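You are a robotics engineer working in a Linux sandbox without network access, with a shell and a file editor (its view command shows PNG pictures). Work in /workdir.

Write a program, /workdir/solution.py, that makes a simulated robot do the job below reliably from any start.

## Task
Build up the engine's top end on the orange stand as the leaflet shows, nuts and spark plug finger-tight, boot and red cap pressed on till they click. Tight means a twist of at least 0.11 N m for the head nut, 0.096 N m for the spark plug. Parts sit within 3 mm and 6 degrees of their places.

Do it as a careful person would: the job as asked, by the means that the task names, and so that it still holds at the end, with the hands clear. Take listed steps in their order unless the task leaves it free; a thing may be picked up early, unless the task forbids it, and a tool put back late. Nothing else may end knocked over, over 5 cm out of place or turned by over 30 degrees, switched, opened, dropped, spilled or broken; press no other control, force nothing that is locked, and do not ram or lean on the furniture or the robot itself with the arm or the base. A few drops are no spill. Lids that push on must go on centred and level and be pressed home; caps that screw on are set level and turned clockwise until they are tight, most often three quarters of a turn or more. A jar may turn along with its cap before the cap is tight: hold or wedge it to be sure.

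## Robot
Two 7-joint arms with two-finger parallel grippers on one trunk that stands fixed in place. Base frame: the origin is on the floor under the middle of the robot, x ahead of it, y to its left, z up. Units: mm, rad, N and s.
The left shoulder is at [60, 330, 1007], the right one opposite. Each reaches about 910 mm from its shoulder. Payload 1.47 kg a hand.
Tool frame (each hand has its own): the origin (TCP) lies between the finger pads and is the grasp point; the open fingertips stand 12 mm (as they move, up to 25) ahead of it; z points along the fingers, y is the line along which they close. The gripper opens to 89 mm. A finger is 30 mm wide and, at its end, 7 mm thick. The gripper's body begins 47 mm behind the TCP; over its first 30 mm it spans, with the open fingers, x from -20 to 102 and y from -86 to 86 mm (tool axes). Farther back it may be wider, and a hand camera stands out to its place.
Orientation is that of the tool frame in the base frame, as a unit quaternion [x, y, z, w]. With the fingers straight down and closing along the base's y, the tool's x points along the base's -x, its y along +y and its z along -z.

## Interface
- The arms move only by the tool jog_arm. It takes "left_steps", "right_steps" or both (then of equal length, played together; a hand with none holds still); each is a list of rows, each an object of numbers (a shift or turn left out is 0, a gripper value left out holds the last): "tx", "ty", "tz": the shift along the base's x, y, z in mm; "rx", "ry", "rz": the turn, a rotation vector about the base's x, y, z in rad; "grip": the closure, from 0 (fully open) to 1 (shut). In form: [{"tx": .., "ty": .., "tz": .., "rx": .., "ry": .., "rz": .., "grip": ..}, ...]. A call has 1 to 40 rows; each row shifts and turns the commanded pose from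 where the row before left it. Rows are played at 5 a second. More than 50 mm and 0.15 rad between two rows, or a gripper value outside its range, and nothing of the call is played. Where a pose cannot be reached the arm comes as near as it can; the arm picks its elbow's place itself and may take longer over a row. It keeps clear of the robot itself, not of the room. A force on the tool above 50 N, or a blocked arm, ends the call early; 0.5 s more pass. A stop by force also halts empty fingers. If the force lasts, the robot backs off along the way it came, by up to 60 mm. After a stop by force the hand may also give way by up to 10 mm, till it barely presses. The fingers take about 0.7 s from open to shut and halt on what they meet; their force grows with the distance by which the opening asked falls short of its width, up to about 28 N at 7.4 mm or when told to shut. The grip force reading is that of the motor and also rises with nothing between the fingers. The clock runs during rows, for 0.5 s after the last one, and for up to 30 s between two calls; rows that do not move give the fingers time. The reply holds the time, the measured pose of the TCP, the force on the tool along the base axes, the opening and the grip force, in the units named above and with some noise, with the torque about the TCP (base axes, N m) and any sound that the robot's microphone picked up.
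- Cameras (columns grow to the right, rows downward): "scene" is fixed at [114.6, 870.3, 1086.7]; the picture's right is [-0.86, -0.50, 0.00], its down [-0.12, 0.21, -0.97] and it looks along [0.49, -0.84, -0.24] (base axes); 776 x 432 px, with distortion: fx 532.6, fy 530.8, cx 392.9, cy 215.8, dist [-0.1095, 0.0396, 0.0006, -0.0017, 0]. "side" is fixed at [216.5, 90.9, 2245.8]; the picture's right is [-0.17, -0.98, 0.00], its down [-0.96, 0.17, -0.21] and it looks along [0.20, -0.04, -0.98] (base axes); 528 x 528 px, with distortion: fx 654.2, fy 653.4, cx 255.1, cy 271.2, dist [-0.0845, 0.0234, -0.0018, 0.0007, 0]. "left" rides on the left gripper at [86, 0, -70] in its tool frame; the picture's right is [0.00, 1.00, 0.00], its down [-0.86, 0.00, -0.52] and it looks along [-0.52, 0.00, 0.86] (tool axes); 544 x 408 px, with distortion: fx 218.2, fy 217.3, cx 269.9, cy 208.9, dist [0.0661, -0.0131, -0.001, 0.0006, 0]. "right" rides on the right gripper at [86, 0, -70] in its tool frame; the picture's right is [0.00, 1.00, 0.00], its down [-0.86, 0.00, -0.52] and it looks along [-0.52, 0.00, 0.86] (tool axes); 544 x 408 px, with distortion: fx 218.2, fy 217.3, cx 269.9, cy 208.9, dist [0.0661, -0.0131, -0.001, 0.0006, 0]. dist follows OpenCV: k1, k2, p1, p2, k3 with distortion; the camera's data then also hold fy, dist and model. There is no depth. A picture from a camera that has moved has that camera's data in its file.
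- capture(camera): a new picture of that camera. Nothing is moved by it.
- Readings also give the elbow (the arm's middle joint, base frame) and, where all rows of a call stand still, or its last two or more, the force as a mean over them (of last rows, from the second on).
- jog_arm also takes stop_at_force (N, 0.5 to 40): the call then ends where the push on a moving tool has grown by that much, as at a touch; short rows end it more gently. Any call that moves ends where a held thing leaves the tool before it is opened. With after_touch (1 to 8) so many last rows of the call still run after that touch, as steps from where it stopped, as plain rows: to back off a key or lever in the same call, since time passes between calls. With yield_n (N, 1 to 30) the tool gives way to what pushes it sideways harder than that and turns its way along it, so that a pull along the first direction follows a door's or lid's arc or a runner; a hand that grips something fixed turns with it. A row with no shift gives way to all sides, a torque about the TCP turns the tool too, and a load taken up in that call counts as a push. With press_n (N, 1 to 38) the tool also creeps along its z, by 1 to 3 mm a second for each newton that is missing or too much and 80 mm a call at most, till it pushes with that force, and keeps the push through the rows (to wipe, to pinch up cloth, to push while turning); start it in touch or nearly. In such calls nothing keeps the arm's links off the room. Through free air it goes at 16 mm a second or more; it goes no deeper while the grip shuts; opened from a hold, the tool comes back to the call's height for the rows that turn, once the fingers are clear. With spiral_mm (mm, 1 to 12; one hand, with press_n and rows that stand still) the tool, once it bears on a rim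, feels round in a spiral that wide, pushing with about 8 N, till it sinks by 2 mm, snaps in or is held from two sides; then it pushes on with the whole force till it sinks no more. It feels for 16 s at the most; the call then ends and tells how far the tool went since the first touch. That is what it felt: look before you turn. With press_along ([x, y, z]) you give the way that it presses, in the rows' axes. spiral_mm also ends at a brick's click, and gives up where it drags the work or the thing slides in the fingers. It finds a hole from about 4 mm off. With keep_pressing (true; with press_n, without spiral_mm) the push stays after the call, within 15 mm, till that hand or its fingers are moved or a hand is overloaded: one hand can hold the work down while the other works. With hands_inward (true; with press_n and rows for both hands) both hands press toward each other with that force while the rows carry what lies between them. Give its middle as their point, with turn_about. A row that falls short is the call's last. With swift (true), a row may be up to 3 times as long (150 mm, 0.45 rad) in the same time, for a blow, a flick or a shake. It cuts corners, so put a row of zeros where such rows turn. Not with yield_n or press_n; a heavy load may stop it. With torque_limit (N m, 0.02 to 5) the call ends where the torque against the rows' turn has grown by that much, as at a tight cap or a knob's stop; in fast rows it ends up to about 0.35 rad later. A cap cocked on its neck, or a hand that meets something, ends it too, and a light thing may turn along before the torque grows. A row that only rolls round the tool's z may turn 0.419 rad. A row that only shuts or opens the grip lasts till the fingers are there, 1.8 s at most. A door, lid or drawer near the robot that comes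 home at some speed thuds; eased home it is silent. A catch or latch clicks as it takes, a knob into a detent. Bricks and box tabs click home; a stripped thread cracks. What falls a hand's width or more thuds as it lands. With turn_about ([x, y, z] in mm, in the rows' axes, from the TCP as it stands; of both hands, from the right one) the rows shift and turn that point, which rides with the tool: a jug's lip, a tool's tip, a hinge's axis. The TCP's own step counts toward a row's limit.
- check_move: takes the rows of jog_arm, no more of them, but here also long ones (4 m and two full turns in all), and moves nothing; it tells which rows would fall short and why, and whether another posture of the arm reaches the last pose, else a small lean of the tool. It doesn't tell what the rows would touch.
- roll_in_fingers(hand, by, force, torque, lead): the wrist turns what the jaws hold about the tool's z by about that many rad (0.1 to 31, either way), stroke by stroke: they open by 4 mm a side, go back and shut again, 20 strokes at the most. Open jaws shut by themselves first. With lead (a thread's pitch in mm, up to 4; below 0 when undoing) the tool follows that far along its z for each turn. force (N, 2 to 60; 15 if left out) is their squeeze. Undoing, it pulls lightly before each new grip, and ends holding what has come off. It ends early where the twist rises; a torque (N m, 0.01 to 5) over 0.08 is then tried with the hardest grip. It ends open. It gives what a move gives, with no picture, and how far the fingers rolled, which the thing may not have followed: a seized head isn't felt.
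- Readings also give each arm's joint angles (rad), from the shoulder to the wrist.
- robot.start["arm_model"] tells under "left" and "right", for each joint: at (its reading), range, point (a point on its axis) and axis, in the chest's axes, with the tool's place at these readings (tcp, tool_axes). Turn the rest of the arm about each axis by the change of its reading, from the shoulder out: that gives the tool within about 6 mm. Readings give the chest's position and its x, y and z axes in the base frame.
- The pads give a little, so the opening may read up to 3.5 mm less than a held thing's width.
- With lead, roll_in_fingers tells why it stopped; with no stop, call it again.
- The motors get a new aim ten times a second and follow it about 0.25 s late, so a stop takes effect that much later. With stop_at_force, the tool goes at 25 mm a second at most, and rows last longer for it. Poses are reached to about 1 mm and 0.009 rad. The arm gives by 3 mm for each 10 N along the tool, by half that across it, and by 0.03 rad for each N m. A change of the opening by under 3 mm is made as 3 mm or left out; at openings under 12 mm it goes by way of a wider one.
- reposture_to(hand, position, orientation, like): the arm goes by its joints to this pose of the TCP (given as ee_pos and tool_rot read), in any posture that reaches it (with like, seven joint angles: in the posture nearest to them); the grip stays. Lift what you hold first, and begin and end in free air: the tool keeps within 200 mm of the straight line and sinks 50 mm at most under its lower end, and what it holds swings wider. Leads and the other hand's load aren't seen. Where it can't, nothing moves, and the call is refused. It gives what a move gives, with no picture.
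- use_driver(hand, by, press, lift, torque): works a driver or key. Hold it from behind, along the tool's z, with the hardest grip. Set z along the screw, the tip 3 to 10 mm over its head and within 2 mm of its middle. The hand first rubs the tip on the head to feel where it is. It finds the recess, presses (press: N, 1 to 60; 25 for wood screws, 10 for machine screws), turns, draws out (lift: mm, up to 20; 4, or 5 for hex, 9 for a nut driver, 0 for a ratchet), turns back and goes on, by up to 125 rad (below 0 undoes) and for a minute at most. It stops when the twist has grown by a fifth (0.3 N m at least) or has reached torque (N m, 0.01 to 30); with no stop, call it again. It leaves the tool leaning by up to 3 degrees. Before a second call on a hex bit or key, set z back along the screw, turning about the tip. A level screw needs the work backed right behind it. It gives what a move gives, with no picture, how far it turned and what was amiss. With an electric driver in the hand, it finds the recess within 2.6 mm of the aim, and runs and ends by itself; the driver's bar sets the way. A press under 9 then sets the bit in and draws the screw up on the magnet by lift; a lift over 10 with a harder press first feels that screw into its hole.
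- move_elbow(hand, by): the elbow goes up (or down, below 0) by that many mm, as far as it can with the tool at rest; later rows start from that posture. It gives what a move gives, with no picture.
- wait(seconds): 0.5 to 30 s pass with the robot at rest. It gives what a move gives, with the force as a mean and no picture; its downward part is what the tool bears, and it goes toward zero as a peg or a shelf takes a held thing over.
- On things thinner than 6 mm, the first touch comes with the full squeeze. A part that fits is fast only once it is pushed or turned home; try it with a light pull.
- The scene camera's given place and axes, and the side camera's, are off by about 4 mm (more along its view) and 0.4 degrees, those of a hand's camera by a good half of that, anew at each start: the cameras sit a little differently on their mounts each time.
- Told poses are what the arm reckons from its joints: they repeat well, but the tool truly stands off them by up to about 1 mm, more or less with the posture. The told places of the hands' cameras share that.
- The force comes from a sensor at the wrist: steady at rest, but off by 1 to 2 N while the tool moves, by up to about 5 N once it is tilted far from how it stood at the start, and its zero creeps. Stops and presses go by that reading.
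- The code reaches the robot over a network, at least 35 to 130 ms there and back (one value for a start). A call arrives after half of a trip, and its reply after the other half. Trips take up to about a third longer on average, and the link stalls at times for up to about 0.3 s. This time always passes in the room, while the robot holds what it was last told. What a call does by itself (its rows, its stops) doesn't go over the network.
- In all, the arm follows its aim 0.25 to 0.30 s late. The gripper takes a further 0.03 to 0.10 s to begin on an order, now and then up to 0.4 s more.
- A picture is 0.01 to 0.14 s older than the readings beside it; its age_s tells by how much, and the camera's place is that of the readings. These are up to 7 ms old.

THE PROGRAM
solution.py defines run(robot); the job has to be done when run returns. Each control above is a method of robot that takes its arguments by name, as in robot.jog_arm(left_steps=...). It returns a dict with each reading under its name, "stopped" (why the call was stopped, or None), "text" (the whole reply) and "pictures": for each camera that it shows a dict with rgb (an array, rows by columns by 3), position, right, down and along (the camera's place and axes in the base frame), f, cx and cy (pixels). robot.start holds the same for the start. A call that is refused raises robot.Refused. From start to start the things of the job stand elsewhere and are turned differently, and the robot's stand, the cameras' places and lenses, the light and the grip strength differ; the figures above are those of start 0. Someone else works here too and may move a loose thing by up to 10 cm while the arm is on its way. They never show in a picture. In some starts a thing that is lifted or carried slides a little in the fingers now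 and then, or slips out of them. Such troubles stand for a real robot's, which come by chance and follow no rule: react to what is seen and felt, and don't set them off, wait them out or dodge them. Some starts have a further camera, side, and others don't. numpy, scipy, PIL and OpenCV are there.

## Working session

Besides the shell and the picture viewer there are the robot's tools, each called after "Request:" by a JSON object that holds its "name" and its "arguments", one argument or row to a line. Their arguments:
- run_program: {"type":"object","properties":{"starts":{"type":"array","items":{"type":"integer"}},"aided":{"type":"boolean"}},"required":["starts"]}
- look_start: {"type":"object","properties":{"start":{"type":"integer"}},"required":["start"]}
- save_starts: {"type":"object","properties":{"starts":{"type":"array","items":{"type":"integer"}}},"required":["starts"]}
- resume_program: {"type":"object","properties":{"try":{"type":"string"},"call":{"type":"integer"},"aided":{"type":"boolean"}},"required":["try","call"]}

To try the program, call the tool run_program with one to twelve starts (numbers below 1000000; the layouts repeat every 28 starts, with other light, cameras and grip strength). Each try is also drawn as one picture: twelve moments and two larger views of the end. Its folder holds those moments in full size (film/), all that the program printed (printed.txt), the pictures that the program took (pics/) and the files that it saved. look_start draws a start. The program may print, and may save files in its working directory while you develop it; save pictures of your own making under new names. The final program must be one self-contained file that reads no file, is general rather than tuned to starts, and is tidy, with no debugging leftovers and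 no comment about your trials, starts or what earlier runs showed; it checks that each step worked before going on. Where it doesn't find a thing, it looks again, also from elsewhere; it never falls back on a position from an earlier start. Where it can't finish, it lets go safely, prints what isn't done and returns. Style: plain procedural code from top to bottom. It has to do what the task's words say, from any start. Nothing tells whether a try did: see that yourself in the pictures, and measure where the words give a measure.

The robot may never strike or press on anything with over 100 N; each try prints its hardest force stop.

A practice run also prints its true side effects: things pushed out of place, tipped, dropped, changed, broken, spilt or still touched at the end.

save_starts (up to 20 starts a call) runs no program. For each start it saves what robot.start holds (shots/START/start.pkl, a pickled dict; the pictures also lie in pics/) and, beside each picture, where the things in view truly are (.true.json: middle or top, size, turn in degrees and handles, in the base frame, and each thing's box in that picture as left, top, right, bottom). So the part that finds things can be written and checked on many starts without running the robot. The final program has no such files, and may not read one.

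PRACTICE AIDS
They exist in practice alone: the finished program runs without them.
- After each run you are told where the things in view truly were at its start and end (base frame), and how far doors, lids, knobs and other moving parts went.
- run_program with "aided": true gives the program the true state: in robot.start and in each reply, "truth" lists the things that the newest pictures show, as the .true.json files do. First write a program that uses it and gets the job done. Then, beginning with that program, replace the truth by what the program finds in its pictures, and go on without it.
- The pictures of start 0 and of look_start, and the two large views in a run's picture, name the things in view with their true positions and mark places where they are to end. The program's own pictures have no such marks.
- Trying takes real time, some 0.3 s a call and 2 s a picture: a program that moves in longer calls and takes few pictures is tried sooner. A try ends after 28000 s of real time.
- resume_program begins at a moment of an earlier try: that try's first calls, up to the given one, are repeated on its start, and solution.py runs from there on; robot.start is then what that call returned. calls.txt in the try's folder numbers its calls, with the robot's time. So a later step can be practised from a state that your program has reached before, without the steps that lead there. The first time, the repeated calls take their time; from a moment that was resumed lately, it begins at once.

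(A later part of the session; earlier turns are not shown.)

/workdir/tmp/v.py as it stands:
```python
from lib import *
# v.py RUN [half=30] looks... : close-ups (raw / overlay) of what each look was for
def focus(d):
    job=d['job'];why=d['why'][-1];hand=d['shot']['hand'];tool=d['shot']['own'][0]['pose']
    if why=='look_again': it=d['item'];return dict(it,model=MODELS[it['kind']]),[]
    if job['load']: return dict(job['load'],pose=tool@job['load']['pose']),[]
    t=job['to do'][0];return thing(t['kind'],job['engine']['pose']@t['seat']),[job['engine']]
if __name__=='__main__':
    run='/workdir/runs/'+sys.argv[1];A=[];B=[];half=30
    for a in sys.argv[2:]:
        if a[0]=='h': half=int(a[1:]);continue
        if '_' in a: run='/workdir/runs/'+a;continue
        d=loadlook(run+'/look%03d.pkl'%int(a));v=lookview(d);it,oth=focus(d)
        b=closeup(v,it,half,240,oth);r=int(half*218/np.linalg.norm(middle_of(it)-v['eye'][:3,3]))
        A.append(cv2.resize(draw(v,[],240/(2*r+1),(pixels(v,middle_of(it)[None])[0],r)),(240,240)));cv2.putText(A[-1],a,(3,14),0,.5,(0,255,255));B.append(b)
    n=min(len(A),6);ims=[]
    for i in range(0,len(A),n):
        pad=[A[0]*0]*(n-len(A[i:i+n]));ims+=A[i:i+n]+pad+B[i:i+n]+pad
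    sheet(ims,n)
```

```bash
cd /workdir/tmp; W=200 ./lg 038_start144 "STEP 7 " "STEP 9 " | head -70; python v.py 038_start144 h80 $(sed -n '/STEP 7 /,/STEP 8 /p' ../runs/038_start144/log.txt | awk '/^ *look [0-9]/{print $2}')
```

```text
 STEP 7 head gasket t 308.2 real 647
#44 again head gasket 0.58 [653.6 -190.7 750.3] az65.2 tilt13.5 d [-0.8 -0.1 0.6]
#45 again head gasket 0.51 [653.9 -191. 751.] az65.0 tilt13.6 d [0.3 -0.3 0.8]
 .322 r j7 [627.9 -176.7 767.9] ln13 tw-40 F [-0.5, -0.3, 0.5] Mz 0.02 op 88.7 @7: FORCE
 .330 r j20 [570.1 58.5 945.4] ln1 tw44 F [-0.2, 0.6, -0.4] Mz 0.02 op 80.4 @17: the held thing left the tool
## the head gasket slipped out of the fingers over its place
 engine 0.52 0.49 [562.7 111.8 739.8] az-179.5 tilt0.0 raw [562.6 111.8 740.1] az-179.5 tilt0.0
#46 seen head gasket ['0.51/1.00', '0.52/0.49'] None
 engine 0.52 0.48 [562.7 112.2 739.8] az-179.5 tilt0.0 raw [562.6 112.3 740.3] az-179.5 tilt0.1
#47 seen head gasket ['0.40/0.87', '0.24/0.90'] [0.3 0. -1.2] az0.0 tilt0.7
 engine 0.53 0.48 [562.7 112.3 739.8] az-179.5 tilt0.0 raw [562.6 112.3 740.3] az-179.5 tilt0.1
#48 seen head gasket ['0.43/0.86', '0.21/0.89'] [0.5 -0.2 -1.6] az0.1 tilt0.4
## fitted: head gasket
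 STEP 8 head t 335.4 real 701
#49 again head 0.69 [592.8 -72.8 761.5] az89.5 tilt0.1 d [1.4 -1.6 0.5]
#50 again head 0.57 [593. -73. 761.7] az89.4 tilt0.1 d [0.2 -0.2 0.3]
#51 load 0.60/0.60/0.60 d [0.2 0.1 0.8] a0.5 [562.3 112. 926.8]
 engine 0.45 0.09 [563.6 110.6 739.8] az-179.7 tilt0.0 raw [563.6 110.6 739.9] az-179.7 tilt0.0
 lower to 910.6 drop 0.0
 .364 l j10 [564. 110.9 917.7] ln0 tw-66 F [-0.8, 0.2, -1.8] Mz -0.01 op 78.8 @10: FORCE
 .365 l j3 [564. 110.9 917.6] ln1 tw-66 F [-0.2, -0.1, -2.1] Mz -0.01 op 78.8 @2: FORCE
 .366 l j3 [564. 110.9 917.5] ln1 tw-66 F [-0.4, 0.1, -1.9] Mz 0.0 op 78.8 @3: FORCE
 .380 l j3 [562. 113.7 913.9] ln2 tw-66 F [-0.3, -0.1, -0.3] Mz 0.1 op 78.8 went [-2.0, 2.7, -3.2] | @3: SANK
 .381 l j2 [562. 113.7 914.] ln2 tw-66 F [-0.3, 0.2, -1.3] Mz 0.02 op 78.8 @2: FORCE
 .387 l j3 [561.5 113.3 914.] ln3 tw-66 F [1.5, -0.4, -1.7] Mz 0.04 op 78.8 went [-0.6, -0.2, 0.1] | @3: SANK
 lowered True
 engine 0.36 0.35 [562.5 111.2 739.8] az-178.8 tilt0.0 raw [562.6 111.3 740.4] az-178.8 tilt0.0
#52 seen head ['0.60/0.95', '0.60/0.95'] [-0.1 0.9 4.] az-0.4 tilt3.4
 engine 0.38 0.35 [562. 111.6 739.8] az-179.3 tilt0.0 raw [562. 111.6 740.8] az-179.3 tilt0.0
#53 seen head ['0.56/0.95', '0.41/0.95'] [-0.5 0.8 3.5] az-0.3 tilt3.5
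 engine 0.29 0.33 [562. 111.6 739.8] az-179.3 tilt0.0 raw [560.4 110.8 740.2] az-179.0 tilt0.1
#54 seen head ['0.60/0.95', '0.37/0.95'] [-0.5 0.8 3.7] az-0.3 tilt3.8
## the head isn't seen in its place; trying again
#55 again head 0.62 [561.6 111.9 895.3] az-179.2 tilt5.6 d [-0.2 0.4 0.3]
#56 again head 0.60 [561.8 111.5 895.1] az-179.2 tilt5.9 d [0.2 -0.4 -0.2]
#57 load 0.59/0.59/0.59 d [0. -0.1 -0.1] a0.3 [562. 110.7 928.]
 engine 0.52 0.09 [562.9 110.6 739.8] az-179.1 tilt0.0 raw [562.9 110.6 739.9] az-179.1 tilt0.0
 lower to 909.5 drop 0.0
 .421 l j10 [562.5 110.4 916.7] ln0 tw-65 F [-0.8, 0.6, -1.6] Mz 0.0 op 78.8 @9: FORCE
 .422 l j3 [562.4 110.3 916.6] ln0 tw-65 F [-0.7, 0.6, -0.9] Mz 0.01 op 78.8 @3: FORCE
 .423 l j3 [562.4 110.3 916.6] ln0 tw-65 F [-0.6, 0.4, -1.3] Mz 0.01 op 78.8 @2: FORCE
 .440 l j3 [561.1 111.7 914.1] ln2 tw-66 F [-6.7, -5.7, 6.6] Mz -0.27 op 78.5 went [-1.5, 1.0, -2.0]
 .441 l j2 [560.9 111.7 914.1] ln2 tw-66 F [-0.8, -0.2, -1.1] Mz 0.01 op 78.5 @2: FORCE
 .458 l j3 [559.6 111.1 913.8] ln3 tw-66 F [5.9, -2.7, -2.6] Mz -0.51 op 78.8 went [-1.4, -0.5, -0.1]
 lowered False
#58 load 0.60/0.60/0.59 d [0.3 0.3 0.1] a1.4 [562.3 110.6 928.]
 engine 0.25 0.10 [562.9 110.6 739.8] az-179.1 tilt0.0 raw [562. 109.9 739.8] az-178.4 tilt0.0
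 lower to 909.6 drop 0.0
 .465 l j10 [563.6 110.4 938.4] ln2 tw-65 F [0.0, -0.2, -1.7] Mz -0.01 op 78.5 @4: FORCE
 .466 l j8 [563.5 110.8 938.4] ln2 tw-65 F [0.1, -0.2, -1.8] Mz -0.03 op 78.5 @2: FORCE
 .467 l j8 [563.7 110.8 938.4] ln2 tw-65 F [-0.1, 0.3, -1.7] Mz -0.01 op 78.5 @3: FORCE
 .473 l j3 [560.9 110.9 915.3] ln1 tw-67 F [-0.8, 0.3, -1.1] Mz 0.0 op 78.5 went [-2.6, 0.5, -23.0] | @3: SANK
 .474 l j3 [561. 111. 915.2] ln1 tw-67 F [-0.3, 0.5, -1.5] Mz 0.01 op 78.5 @3: FORCE
 .488 l j3 [559.3 111.2 913.5] ln4 tw-66 F [0.1, 0.4, -1.5] Mz -0.07 op 78.5 went [-1.5, 0.1, -1.6] | @3: SANK
 .489 l j2 [559.3 111.2 913.5] ln4 tw-66 F [0.2, 0.2, -2.1] Mz -0.05 op 78.5 @2: FORCE
 .506 l j3 [559.7 111.5 914.1] ln4 tw-68 F [1.2, -0.6, 4.0] Mz 0.64 op 78.8 went [0.2, 0.6, 0.7]
 lowered False
#59 load 0.59/0.59/0.57 d [0.2 -0.2 -0.1] a1.7 [563.9 111.1 927.2]
 engine 0.28 0.10 [562.9 110.6 739.8] az-179.1 tilt0.0 raw [562.2 109.7 739.8] az-178.7 tilt0.0
#61 load 0.60/0.60/0.60 d [-0.3 0.2 0.4] a0.1 [562.3 110.9 927.8]
 engine 0.27 0.09 [562.9 110.6 739.8] az-179.1 tilt0.0 raw [563.1 109.7 739.8] az-179.2 tilt0.0
 lower to 909.9 drop 0.0
 .528 l j10 [563. 111.2 938.7] ln0 tw-66 F [-1.0, 0.3, -1.8] Mz 0.03 op 78.8 @3: FORCE
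 .529 l j8 [563. 111.1 938.5] ln0 tw-66 F [-0.3, 0.3, -1.8] Mz 0.0 op 78.8 @3: FORCE
 .530 l j8 [563. 111. 938.4] ln0 tw-66 F [-0.3, 0.1, -1.7] Mz 0.0 op 78.8 @3: FORCE
 .536 l j3 [559.8 110.3 915.4] ln2 tw-67 F [-1.2, 0.8, -0.8] Mz -0.01 op 78.8 went [-3.4, -0.8, -22.8] | @3: SANK
 .537 l j3 [559.7 110.4 915.2] ln3 tw-67 F [-0.9, 0.7, -1.2] Mz -0.01 op 78.8 @3: FORCE
 .548 l j3 [559. 111.3 913.3] ln4 tw-67 F [-0.6, 0.3, -0.2] Mz 0.0 op 78.5 went [-0.9, 1.1, -1.6] | @3: SANK
 .550 l j2 [559. 111.3 913.4] ln4 tw-67 F [-0.1, 0.1, -1.9] Mz -0.02 op 78.5 @2: FORCE
 .567 l j3 [558.3 112.9 913.1] ln4 tw-66 F [-4.8, -3.2, 6.6] Mz -0.23 op 78.5 went [-0.8, 1.4, 0.0]
```

View /workdir/tmp/a.png

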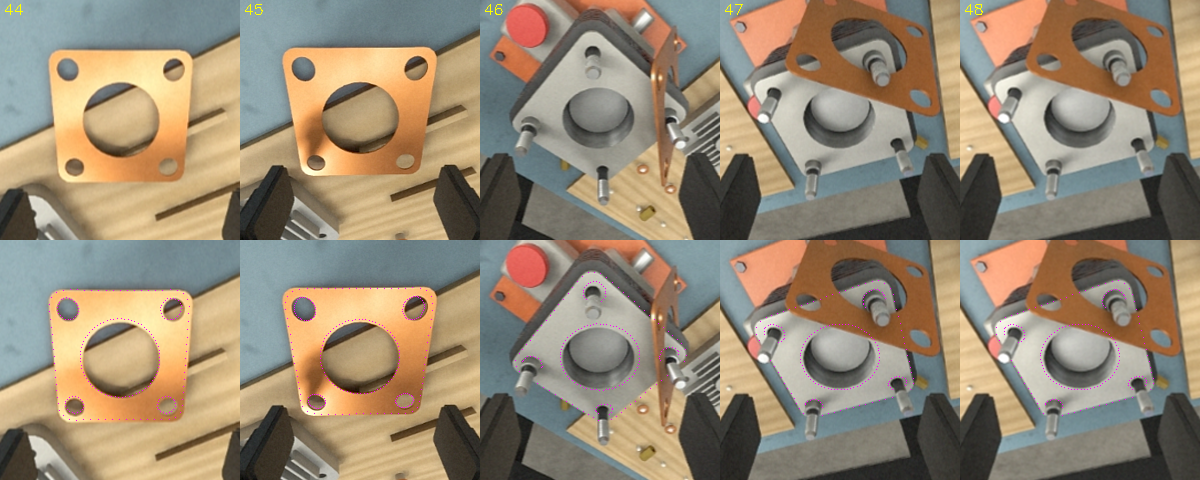

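```bash
cd /workdir/src; wc -l *; cat h_look.py i_steps.py | head -c 29000
```

```text
   114 a_geometry.py
   218 b_vision.py
   149 c_models.py
   289 d_find.py
   123 e_space.py
   384 f_plan.py
   159 g_motion.py
   290 h_look.py
   520 i_steps.py
  2246 total

# ---------------------------------------------------------------- looking

def snapshot(job, hand):
    """A hand camera's picture, with the fingers as they stand in it."""
    picture = call(job, "capture", camera=hand)["pictures"][hand]
    fingers = thing("fingers", tool_pose(job, hand), model(finger_solids(max(opening_of(job, hand), 4))))
    return {"hand": hand, "picture": picture, "own": [fingers]}


def view_of(job, shot):
    camera = job["cameras"][shot["hand"]]
    return make_view(shot["picture"], told_eye(shot["picture"]) @ camera["fix"], camera["cast"], shot["own"])


def look(job, hand):
    return view_of(job, snapshot(job, hand))


def stand_over(job, hand, place):
    """Brings a hand's camera to look straight down from a place, or from as near to it as is free."""
    shoulder = job["shoulders"][hand]
    place = np.r_[max(place[0], shoulder[0] + 330), place[1:]]
    rotation = turn("z", bearing(place - shoulder) / 2) @ turn("y", -31) @ DOWN
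    pose = frame(place - rotation @ (86, 0, -70), rotation)
    travel(job, hand, clear_over(job, hand, pose, OPEN, 30), OPEN)


def look_down(job, hand, place):
    stand_over(job, hand, place)
    return snapshot(job, hand)


def calibrate(job, hand, shots):
    """Learns how a hand's camera truly sits and what cast it has, from pictures with open fingers."""
    pictures = [shot["picture"] for shot in shots]
    told = np.linalg.inv(shots[0]["own"][0]["pose"]) @ told_eye(pictures[0])
    job["cameras"][hand] = {"fix": np.linalg.inv(told) @ true_mount(pictures, told, 88.8),
                            "cast": np.median([colour_cast(picture["rgb"]) for picture in pictures], axis=0)}


def find_stand(job):
    """Finds the engine on its stand, and with it the bench's height, from high up."""
    for hand, offset in (("left", (540, -240, 125)), ("right", (540, 240, 125)),
                         ("left", (470, 0, 150)), ("right", (470, 0, 150))):
        shot = look_down(job, hand, job["shoulders"][hand] + offset)
        job["cameras"].setdefault(hand, {"fix": np.eye(4), "cast": colour_cast(shot["picture"]["rgb"])})
        view = view_of(job, shot)
        low = np.round(view["eye"][:2, 3]) - (280, 400)
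        for bench in job["bench"] + np.array([0, -20, 20, -40, 40]):
            pose, score = find_engine(MODELS["engine"], [view], bench, low, low + (680, 800))
            if score > 0.5:
                return frame(pose[:3, 3], turn("z", bearing(pose[:3, 0]))), shot
    raise Failed("the engine's stand can't be found")


def sight_engine(job, views, anchor=(0, 0, STUD_TOP), shape=None):
    """Brings the engine's pose up to date, so that it is truest at the anchor. False if it has gone from there."""
    engine, load = job["engine"], job["load"]
    others = neighbours(job["parts"], engine["pose"][:3, 3])
    if load:
        others.append(dict(load, pose=tool_pose(job, load["hand"]) @ load["pose"]))
    pose, score, in_sight = fit(shape or engine["model"], engine["pose"], views, [4, 4, 0.3, 0.1, 0.1, 3], others)
    glimpse = load and load["kind"] == "boot"  # the hand then hides all but the plug, which tells no distance
    if score > 0.3 and (not glimpse or np.linalg.norm((pose - engine["pose"])[:2, 3]) > 3):
        rotation = turn("z", bearing(pose[:3, 0]))
        engine["pose"] = frame(np.r_[(carry(pose, anchor) - rotation @ anchor)[:2], job["bench"]], rotation)
    return score > 0.3 or bool(load and in_sight < 0.1)


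def find_engine_again(job):
    """Looks for the engine from above with a free hand, for it may have been moved."""
    engine, views = job["engine"], []
    hands = [hand for hand in HANDS if not job["load"] or hand != job["load"]["hand"]]
    for hand, offset in itertools.product(hands, ((-70, 0, 370), (-30, 90, 350), (-30, -90, 350))):
        views.append(view_of(job, look_down(job, hand, engine["pose"][:3, 3] + offset)))
        if fit(engine["model"], engine["pose"], views, [1, 1, 0.3, 0.1, 0.1, 1])[1] > 0.4:
            return
        pose, score = find_engine(engine["model"], views, job["bench"], job["low"], job["high"])
        if score > 0.4:
            engine["pose"] = standing(pose[:3, 3], job["bench"], bearing(pose[:3, 0]))
            return
    raise Missed("the engine's stand can't be found")


def in_frame(view, pose):
    """A view with all its poses given in the frame of a pose."""
    back = np.linalg.inv(pose)
    return dict(view, eye=back @ view["eye"], own=[dict(part, pose=back @ part["pose"]) for part in view["own"]])


def sweep(job, offset=(0, 0, 0)):
    """Pictures of the whole work place, by each hand of its side."""
    shots = []
    for hand, side in (("left", 1), ("right", -1)):
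        spots = [(15, 0, 300), (20, 170, 265), (20, 370, 265), (-190, 370, 265), (-190, 170, 265), (-170, 0, 300)]
        for spot in spots if hand == "left" else spots[1:-1]:
            with contextlib.suppress(Missed):
                shots.append(look_down(job, hand, job["centre"] + np.multiply(spot, (1, side, 1)) + offset))
    return shots


def lacking(job, kind):
    """How many parts of a kind are still to be fitted but haven't been found."""
    return sum(task["kind"] == kind for task in job["to do"]) - sum(item["kind"] == kind for item in job["parts"])


def find_parts(job, views):
    """Finds anew all the parts that are still to be fitted. What near looks have shown at a place counts more."""
    def beside(item, others, within):
        return [other for other in others
                if other["kind"] == item["kind"] and np.linalg.norm(middle_of(other) - middle_of(item)) < within]

    def doubts(item):
        return len(beside(item, job["mistakes"], 10))

    confirmed, job["parts"] = [item for item in job["parts"] if item.get("confirmed")], []
    without_plate = dict(job["engine"], model=model(job["engine"]["model"]["solids"][1:]))
    leaflets = [item for item in job["clutter"] if item["kind"] == "leaflet"]
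    for engine, kind in itertools.product((job["engine"], without_plate), WANTED):
        wanted = lacking(job, kind)
        found = detect(job, kind, views, job["parts"] + leaflets + [engine], wanted + 3) if wanted else []
        for item in sorted((item for item in found if doubts(item) < 2), key=doubts)[:wanted]:
            same = [other for other in beside(item, confirmed, 5)
                    if abs(other["pose"][:3, 2] @ item["pose"][:3, 2]) > 0.95 and kind in LYING_RADIUS]
            job["parts"].append(same[0] if same else dict(item, views=views_of(views, middle_of(item), 3)))


def search(job, views=()):
    """Looks over the work place, from other places each time, until every part that is needed is found."""
    views = list(views)
    for _ in job["offsets"]:
        if views and not any(lacking(job, kind) for kind in WANTED):
            return
        job["offsets"] = np.roll(job["offsets"], -1, axis=0)
        views += [view_of(job, shot) for shot in sweep(job, job["offsets"][-1])]
        find_parts(job, views)


def feel_board(job):
    """How much higher a board is than it was seen, by touch."""
    options = [(hand, frame(place + UP * (fingertip(20) + 18), turn("z", bearing(place - shoulder)) @ DOWN))
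               for place in free_places(job, everything(job), 30, 30) for hand, shoulder in job["shoulders"].items()]
    if not options:
        return 0.0
    hand, pose = min(options, key=lambda way: awkwardness(job, way[0], way[1][None], 30)[0] + way[1][1, 3] / 1000)
    travel(job, hand, pose, 20)
    touched = feel_down(job, hand, 36, 4)
    error = height_of(job, hand) - fingertip(opening_of(job, hand)) - GIVE - job["bench"] - BOARD
    move(job, hand, shifted(pose, 15 * UP), 0.5)
    return error if touched else 0.0


def map_bench(job, views, engine):
    """Finds the boards, the parts and what else is on the bench, with the engine at this pose."""
    job.update(engine=thing("engine", standing(engine[:3, 3], engine[2, 3], bearing(engine[:3, 0]))), bench=engine[2, 3])
    job["boards"] = find_boards(views, job["engine"], job["low"], job["high"])
    job["floor"] = free_space(job, job["boards"])["bare"]
    find_parts(job, views)
    job["clutter"] = find_clutter(job, views, job["parts"] + [job["engine"]])


def survey(job):
    """Finds everything on the bench. The bench's height is taken from the engine at first, then felt."""
    pose, overview = find_stand(job)
    job.update(engine=thing("engine", pose), centre=pose[:3, 3], bench=pose[2, 3],
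               low=np.round(pose[:2, 3]) - (400, 620), high=np.round(pose[:2, 3]) + (360, 620))
    shots = sweep(job)
    for hand in HANDS:
        calibrate(job, hand, [shot for shot in shots if shot["hand"] == hand])
    views = [view_of(job, shot) for shot in shots + [overview]]
    pose = max((fit(MODELS["engine"], shifted(pose, UP * higher), views, [4, 4, 4, 0.05, 0.05, 3],
                    spans=(8, 6, 6, 4, 4, 3, 2, 2)) for higher in (0, -8, 8)), key=lambda result: result[1])[0]
    map_bench(job, views, pose)
    for offset in job["offsets"]:
        if len(job["boards"]) < 2:
            views += [view_of(job, shot) for shot in sweep(job, offset)]
            map_bench(job, views, pose)
    error = feel_board(job)
    views = [in_frame(view, frame(-UP * np.clip(error, -2.5, 2.5))) for view in views]
    map_bench(job, views, fit(MODELS["engine"], shifted(pose, UP * error), views, [4, 4, 0.01, 0.05, 0.05, 3])[0])
    search(job, views)


def end_for_end(shape, pose):
    return pose @ frame(2 * shape["middle"], DOWN)


def other_poses(job, item):
    """How else a part could lie where it was seen, with how far off each guess may be and how likely it is."""
    kind, pose, place = item["kind"], item["pose"], middle_of(item)
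    free, flat = [3, 3, 3, 10, 10, 10], [3, 3, 0.05, 0.1, 0.1, 10]
    options = [(pose, free, 0.0)]
    if kind == "barrel":
        options += [(pose @ frame(rotation=turn("z", angle)), free, -0.01) for angle in (90, 180, 270)]
    if kind in SYMMETRY:
        return options + [(settled(job, kind, pose), flat, 0.05)]
    floors = {ground(job, place + 10 * heading(way)) for way in range(0, 360, 45)}
    if kind == "cap" and len(floors) > 1:
        options += [(guess, free, 0.0) for guess in leaning(kind, place, job["bench"])]
    if kind == "washer":
        options += [(guess, [4, 4, 1.5, 25, 25, 25], -0.05) for guess in on_edge(place, ground(job, place))]
    if abs(pose[2, 2]) > 0.8 or kind not in LYING_RADIUS:
        return options + [(standing(place, z + 8 * (kind == "washer" and pose[2, 3] > z + 4)), flat, 0.1) for z in floors]
    options.append((end_for_end(item["model"], pose), free, 0.0))
    return options + [(lying(kind, place, z, bearing(pose[:3, 2]) + turned), flat, 0.04 if kind == "plug" else 0.08)
                      for z in floors for turned in (0, 180)]


def look_again(job, hand, item):
    """Brings a part's pose up to date with a near picture. Ends the try if the part isn't there any more."""
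    view, kind, shape = look(job, hand), item["kind"], item["model"]
    known = [other for other in job["parts"] + [job["engine"]] if other is not item]
    near, level = neighbours(known, middle_of(item)), [4, 4, 0.05, 0.1, 0.1, 8]
    score = fit(shape, item["pose"], [view], level, near)[1]
    if score < 0.5:
        fresh = detect(job, kind, [view], known, 1)
        if fresh and fresh[0]["rank"] > score + odds(job, kind, item["pose"], [view]) + 0.12:
            moved = np.linalg.norm(middle_of(fresh[0]) - middle_of(item)) > 6
            item.update(fresh[0], views=[] if moved else item["views"])
            near = neighbours(known, middle_of(item))
        elif score < LEAST_SCORE * (0.6 if item.get("confirmed") else 1):
            job["parts"] = [other for other in job["parts"] if other is not item]
            job["mistakes"].append(item)
            raise Missed(f"the {kind} isn't where it was seen")
    item["views"] = item["views"][:2] + item["views"][2:][-1:] + [view]
    fits = [(fit(shape, guess, item["views"], spread, near, (4, 3, 2, 2)), bonus)
            for guess, spread, bonus in other_poses(job, item)]
    pose = max(((pose, score + bonus + odds(job, kind, pose, item["views"])) for (pose, score, _), bonus in fits),
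               key=lambda option: option[1])[0]
    item["pose"], item["score"], _ = fit(shape, pose, [view], level, near, (4, 3, 2, 2))
    item["confirmed"] = True


def sight_load(job, view):
    """Corrects how the load sits in the fingers.

    One view tells little of a small thing's distance, so that is taken to have slid the way its weight pulls.
    """
    load = job["load"]
    shape, tool = load["model"], tool_pose(job, load["hand"])
    level = frame(tool[:3, 3], turn("z", bearing(tool[:3, 1]) - 90))
    view, guess = in_frame(view, level), np.linalg.inv(level) @ tool @ load["pose"]
    if is_round(load["kind"]):
        firm, slid, spans = [0.3, 0.2, 0.3, 0.3, 1, 0.3], [0.3, 0.2, 3, 0.3, 8, 0.3], (4, 3, 2, 2)
    else:
        firm, slid, spans = [2, 2, 2, 3, 3, 2], [3, 2, 3, 3, 8, 2], (8, 6, 4, 3, 2, 2)
    if load["kind"] == "washer":
        slid[4] = 1.5
    options = [(fit(shape, guess, [view], firm, spans=spans), 0.12)]
    options += [(fit(shape, shifted(guess, -UP * by), [view], slid, spans=(8, 6, 4, 3, 2, 2)), 0.0) for by in (0, 4)]
    if load["kind"] in ("nut", "plug", "boot"):
        other_way = fit(shape, end_for_end(shape, guess), [view], slid, spans=spans)
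        bore_up = load["kind"] == "nut" and bore_sign(view, other_way[0]) == 1
        options.append((other_way, 0.4 if bore_up else -0.15))
    (pose, score, _), bonus = max(options, key=lambda option: option[0][1] + option[1])
    if score + max(bonus, 0) > 0.35:
        load["pose"] = np.linalg.inv(tool) @ level @ pose


def dowel_shows(view, seat):
    """Whether a seated dowel's bright rim shows in front of its stud."""
    top = carry(seat, UP * 16)
    way = bearing(view["eye"][:3, 3] - top)
    arc = np.array([heading(way + angle) for angle in range(-40, 41, 10)])
    tops = top + np.outer(np.arange(-1, 1.1, 0.5), heading(way))[:, None]
    outer, inner = (sample(view["shades"]["light"], pixels(view, tops + radius * arc)).mean(1) for radius in (5.1, 2.0))
    return (outer - inner).max() > 0.12


def gasket_shows(view, kind, seat):
    """Whether some of a gasket's colour shows round the bore; glare may take much of it."""
    ring = carry(seat, circle(33, GASKET))[None]
    return sample(view["shades"][WANTED[kind][0]], pixels(view, ring)).mean() > 0.05


def seen_at(job, kind, seat, views):
    """The part that the views show at or near a seat, or None. All this is in the engine's frame."""
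    if kind == "dowel":
        return thing(kind, seat) if dowel_shows(views[-1], seat) else None
    if kind.endswith("gasket") and not any(gasket_shows(view, kind, seat) for view in views):
        return None
    engine = dict(job["engine"], pose=np.eye(4))
    options = [(shifted(seat, UP * higher), [1, 1, 3, 3, 3, 2]) for higher in (0, 8)]
    if kind == "washer":  # it may hang aslant on its stud's tip
        options[1:] = [(seat @ frame(UP * 12, turn("z", angle) @ turn("y", 50)), [1, 1, 1, 8, 8, 8])
                       for angle in range(0, 360, 30)]
    fits = [fit(MODELS[kind], guess, views, spread, [engine], (4, 3, 2, 2)) for guess, spread in options]
    pose, score, in_sight = max(fits, key=lambda result: result[1])
    return thing(kind, pose, score=score) if score > LEAST_SCORE and in_sight > 0.1 else None

# ---------------------------------------------------------------- handling the parts

def approach(job, plan, goal):
    """Brings the hand over a part, looking at it from nearer each time. Returns the plan as it then stands."""
    item, height = plan["item"], 60
    for _ in range(6):
        hand, pose, opening = plan["hand"], plan["pose"], plan["opening"]
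        if height > 30:
            travel(job, hand, clear_over(job, hand, shifted(pose, UP * height), opening, 15), opening, [pose])
        else:
            above = shifted(pose, UP * height)
            move(job, hand, frame(np.r_[above[:2, 3], tool_pose(job, hand)[2, 3]], above[:3, :3]), 0.7)
            if feel_down(job, hand, tool_pose(job, hand)[2, 3] - above[2, 3], 5):
                move(job, hand, shifted(tool_pose(job, hand), UP * 20))
        look_again(job, hand, item)
        plan = best_plan(job, item, goal, [hand], pose) or best_plan(job, item, goal)
        if plan is None:
            raise Missed(f"the {item['kind']} can't be taken as it lies")
        near = (plan["hand"] == hand and apart(plan["pose"][:3, :3], pose[:3, :3]) < 18
                and np.linalg.norm((plan["pose"] - pose)[:2, 3]) < 16)
        if near and height < 60:
            return plan
        height = 24 if near else 60
    raise Missed(f"the {item['kind']} can't be made out")


def pick(job, plan, goal):
    """Takes a part and lifts it."""
    plan = approach(job, plan, goal)
    hand, item, pose, width = plan["hand"], plan["item"], plan["pose"], plan["width"]
    way = unit(UP - pose[2, 1] * pose[:3, 1])
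    item.update(views=[], confirmed=False, tries=item.get("tries", 0) + 1)
    job["tried"].append(pose)
    if abs(opening_of(job, hand) - plan["opening"]) > 2:
        play(job, hand, [closure(plan["opening"])])
    thin = GRIPS[item["kind"]][0]["thin"]
    settle(job, hand, shifted(pose, 22 * way), 0.5 if thin else 0.9)
    touched = feel_down(job, hand, (tool_pose(job, hand) - pose)[:3, 3] @ way + 4 * plan["touching"], 4, way)
    if touched and height_of(job, hand) - pose[2, 3] > 3 + fingertip(opening_of(job, hand)) - fingertip(width):
        move(job, hand, shifted(pose, 40 * way), 0.4)
        raise Missed(f"the fingers met something beside the {item['kind']}")
    if thin and not touched:
        settle(job, hand, pose, 0.6, (1, 1, 1))
    taken = tool_pose(job, hand)
    hold = frame((np.linalg.inv(taken) @ pose)[:3, 3] * [1, 0, 1]) @ np.linalg.inv(pose) @ levelled(item)
    asked = width - 5 if plan["touching"] else width - 7 if width > 80 else 0
    bear_down = [row(-2.5 * way), row()] + [closure(width + by) for by in (5, 2, -1) if width + by < plan["opening"] - 3]
    play(job, hand, bear_down * bool(touched and plan["touching"]) + [closure(asked)])
    least = 8 if item.get("rough") else max(asked + 2.5, width - (11 if item["kind"] in CLICKING else 7))
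    if not least < opening_of(job, hand) < width + 3:
        play(job, hand, [closure(plan["opening"])] + [row(10 * way)] * 4)
        raise Missed(f"the fingers didn't get hold of the {item['kind']}")
    job["load"] = dict(thing(item["kind"], hold), hand=hand, width=width, asked=asked, rested=item["pose"],
                       taken=taken, tries=item["tries"])
    play(job, hand, [row(8 * way)] * 2 + [row(15 * UP)] * 2)
    job["parts"] = [other for other in job["parts"] if other is not item]


def release_pose(job, goal):
    """The tool's best pose for bringing its load to one of the goal's targets."""
    load = job["load"]
    pose = best_release(job, free_space(job, everything(job)), load["hand"], np.linalg.inv(load["pose"])[None],
                        np.array([load["width"]]), np.zeros(1), goal, slack=2)[2]
    if pose is None:
        raise Missed(f"the {load['kind']} can't be put down as it is held")
    return pose


def let_go(job, rise):
    """Opens the fingers a little and lifts them off the load. Returns where that was let go."""
    load, job["load"] = job["load"], None
    hand = load["hand"]
    pose = tool_pose(job, hand) @ load["pose"]
    count = int(rise // 12) + 1
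    play(job, hand, [closure(load["width"] + 7), row(), row(4 * UP)] + [row(rise / count * UP)] * count)
    return pose


def lay_down(job, goal=None):
    """Lays the load down at a goal. With none, it goes back where it was taken, unless that was on the engine."""
    load = job["load"]
    if goal is None and load["rested"][2, 3] < job["bench"] + 40:
        pose = load["taken"]
    else:
        pose = release_pose(job, goal or goal_aside(job, dict(load, pose=load["rested"])))
    travel(job, load["hand"], shifted(pose, 25 * UP), onward=[pose])
    settle(job, load["hand"], shifted(pose, 20 * UP), 0.9)
    feel_down(job, load["hand"], 21, 3)
    target = pose @ load["pose"]
    let_go(job, 35)
    job["parts"].append(dict(thing(load["kind"], target), views=[], tries=0 if goal else load["tries"]))


def set_aside(job, item, onward=None):
    """Moves a part to where it is out of the way and easy to take."""
    plan, goal = plan_aside(job, item, onward)
    if plan is None:
        return False
    pick(job, plan, goal)
    lay_down(job, goal)
    return True


def drag(job, item):
    """Drags a part under the fingertips to where it can be taken. False if there is no such way."""
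    plan = plan_drag(job, item)
    if plan is None:
        return False
    hand, opening, pose, target = plan
    travel(job, hand, clear_over(job, hand, shifted(pose, 50 * UP), opening, 15), opening, [pose])
    planned = dict(item)
    look_again(job, hand, item)
    if np.linalg.norm(middle_of(item) - middle_of(planned)) > 4:
        return True
    settle(job, hand, shifted(pose, middle_of(item) - middle_of(planned) + 15 * UP), 0.9)
    feel_down(job, hand, 19, 3)
    way = [dragged(planned, target, share) @ tool_pose(job, hand) for share in np.linspace(0, 1, 5)]
    play(job, hand, rows_along(way, 0.15), press_n=6, press_along=[0, 0, -1])
    play(job, hand, [row(5 * UP)] + [row(15 * UP)] * 3)
    item.update(pose=target, views=[], tries=0, reviewed=False)
    look_again(job, hand, item)
    return True


def line_up(job, task):
    """Brings the load just over its place, by sight. Returns the tool's pose at the seat and where to let go."""
    load, over = job["load"], UP * (task["entry"] + 8)
    hand, pose = load["hand"], release_pose(job, goal_of(job, task))
    for attempt in range(5):
        travel(job, hand, shifted(pose, over), onward=[pose])
        view = look(job, hand)
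        sight_load(job, view)
        if (pose @ load["pose"])[2, 2] < 0 and task["kind"] != "dowel":
            raise Missed(f"the {task['kind']} is upside down")
        if not sight_engine(job, [view], task["seat"][:3, 3] + UP * task["entry"]) and attempt == 0:
            find_engine_again(job)
            pose = release_pose(job, goal_of(job, task))
            continue
        poses = alike(task["kind"], job["engine"]["pose"] @ task["seat"], 1) @ np.linalg.inv(load["pose"])
        before, pose = pose, poses[apart(poses[:, :3, :3], pose[:3, :3]).argmin()]
        space = free_space(job, everything(job))
        drop = -headroom(space, pose[None], min(load["width"] + 6, OPEN), load["width"], slack=2)[0][0]
        if drop > task["drop"] + 4:
            pose = release_pose(job, goal_of(job, task))
        elif np.linalg.norm((pose - before)[:3, 3]) < 5 + attempt and apart(pose[:3, :3], before[:3, :3]) < 4 + attempt:
            settle(job, hand, shifted(pose, over - 2 * UP))
            return pose, float(np.clip(drop, 0, task["drop"]))
    raise Missed(f"the {task['kind']} can't be lined up")


def feel_round(job, hand, press):
    """Feels for the hole under the load and pushes it in. Returns the reply."""
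    return call(job, "jog_arm", **{hand + "_steps": [row()] * 3}, press_n=press, spiral_mm=3, press_along=[0, 0, -1])


def lower(job, task, seat_z, drop):
    """Lowers the load toward its seat, feeling round where it bears on a rim. Tells whether it got there."""
    hand, kind = job["load"]["hand"], task["kind"]
    loose = kind == "dowel" or drop > 8.2
    level = seat_z + (drop if loose else min(drop, 5))
    for _ in range(8):
        before = height_of(job, hand)
        feel_down(job, hand, before - (level if loose else seat_z - 3), 4)
        if height_of(job, hand) < level + 2:
            return True
        if before - height_of(job, hand) < 1.5:
            before = height_of(job, hand)
            in_hole = feel_round(job, hand, task["press"])["stopped"]
            sunk = before - height_of(job, hand)
            if height_of(job, hand) < level + (4 if in_hole and sunk < 1 else 2):
                return True
            if sunk < 1:
                return False
    return False


def slip_on(job, level, leeway):
    """Lowers a washer over its stud's tip till the fingers meet the fins. False if it bears on the tip."""
    hand = job["load"]["hand"]
    for _ in range(3):
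        play(job, hand, [row(-UP)] * int(height_of(job, hand) - level + 2.5), stop_at_force=2)
        if height_of(job, hand) < level + leeway:
            return True
    return False


def push_on(job, task, seat_z):
    """Pushes the held cap or boot onto its place. Tells whether it is on, clicked home or not."""
    hand = job["load"]["hand"]
    job["clicked"] = False
    feel_down(job, hand, height_of(job, hand) - seat_z - 1, 4)
    for press in (task["press"], 35):
        if not job["clicked"]:
            feel_round(job, hand, press)
    return job["clicked"] or height_of(job, hand) < seat_z + 5


def press_home(job, task):
    """Presses the cap or the boot with the shut fingers till it clicks."""
    hand = job["turner"]
    top = carry(job["engine"]["pose"] @ task["seat"], UP * 2 * MODELS[task["kind"]]["middle"][2])
    pose = frame(top + UP * (fingertip(4) + 15), turn("z", bearing(top - job["shoulders"][hand])) @ DOWN)
    travel(job, hand, pose, 4)
    feel_down(job, hand, 17, 4)
    for press in (task["press"], 35):
        if not job["clicked"]:
            play(job, hand, [row()] * 8, press_n=press)
    move(job, hand, shifted(pose, 10 * UP), 0.4)
    if not job["clicked"]:
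        print(f"the {task['kind']} was pressed, but no click was heard")


def rub_home(job, task, pose):
    """Rubs a gasket that hangs on a dowel from its pose down into its place, under the fingertips."""
    hand, seat = job["turner"], job["engine"]["pose"] @ task["seat"]
    poses = alike(task["kind"], seat) @ frame(UP * (task["entry"] + fingertip(76) + 10), DOWN)
    over = poses[np.abs(twist(job["shoulders"][hand], poses)).argmin()]
    travel(job, hand, over, 76)
    settle(job, hand, over)
    feel_down(job, hand, task["entry"] + 10, 4)
    way = [dragged(thing(task["kind"], pose), seat, share) @ tool_pose(job, hand) for share in (0, 1)]
    play(job, hand, [row()] * 3 + rows_along(way, 0.05) + [row()] * 3, press_n=5, press_along=[0, 0, -1])
    for _ in range(2):
        if height_of(job, hand) > seat[2, 3] + GASKET + fingertip(76) + 2:
            feel_round(job, hand, task["press"])
    move(job, hand, over, 0.4)


def unhook(job, task, pose):
    """Strokes over a washer that hangs aslant on its stud's tip, from its low side on, so that it tips and falls."""
    hand, way = job["turner"], -unit(pose[:3, 2] * LEVEL)
    start = carry(job["engine"]["pose"] @ task["seat"], UP * (task["entry"] + fingertip(4) + 1.2)) - 15 * way
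    poses = np.array([frame(start, turn("z", bearing(way) + angle) @ DOWN) for angle in (-90, 90)])
    start = poses[np.abs(twist(job["shoulders"][hand], poses)).argmin()]
    travel(job, hand, shifted(start, 15 * UP), 4)
    settle(job, hand, start, 0.6, (0.5, 0.5, 1))
    play(job, hand, [row(1.5 * way)] * 12, stop_at_force=8)
    play(job, hand, [row(8 * UP)] * 2 + [closure(30)])


def put(job, task):
    """Brings the load into its place on the engine and lets go of it."""
    hand = job["load"]["hand"]
    for attempt in range(3):
        pose, drop = line_up(job, task)
        if task["kind"] == "washer":
            there = slip_on(job, pose[2, 3] + drop, 0.3 + attempt)
        else:
            there = push_on(job, task, pose[2, 3]) if task["kind"] in CLICKING else lower(job, task, pose[2, 3], drop)
        if there:
            let_go(job, min(pose[2, 3] + task["entry"] + 35 - height_of(job, hand), 70))
            return
        now = tool_pose(job, hand)
        move(job, hand, shifted(now, UP * (pose[2, 3] + task["entry"] + 8 - now[2, 3])), 0.3)
    raise Missed(f"the {task['kind']} doesn't go into its place")


def check_seat(job, hand, task, seat, rolls=(None, -60, 60)):
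    """Looks whether a part sits at a seat (a pose in the engine's frame); else it is a loose part again.

    It looks with the tool rolled so far from facing outward; for None, from where the hand is.
    A gasket or a washer that hangs over its seat is helped down.
    """
    kind, engine, views, found = task["kind"], job["engine"], [], None
    shape, rolls = with_part(engine["model"], kind, seat), list(rolls) * (2 if kind == "washer" else 1)
    while rolls:
        roll = rolls.pop(0)
        if roll is not None:
            place = (engine["pose"] @ seat)[:3, 3]
            over = frame(place, turn("z", bearing(place - job["shoulders"][hand]) + roll) @ DOWN)
            over[2, 3] = job["bench"] + max(STUD_TOP, seat[2, 3] + 2 * MODELS[kind]["middle"][2]) + 35
            travel(job, hand, clear_over(job, hand, over, opening_of(job, hand), 15))
        view = look(job, hand)
        sight_engine
```

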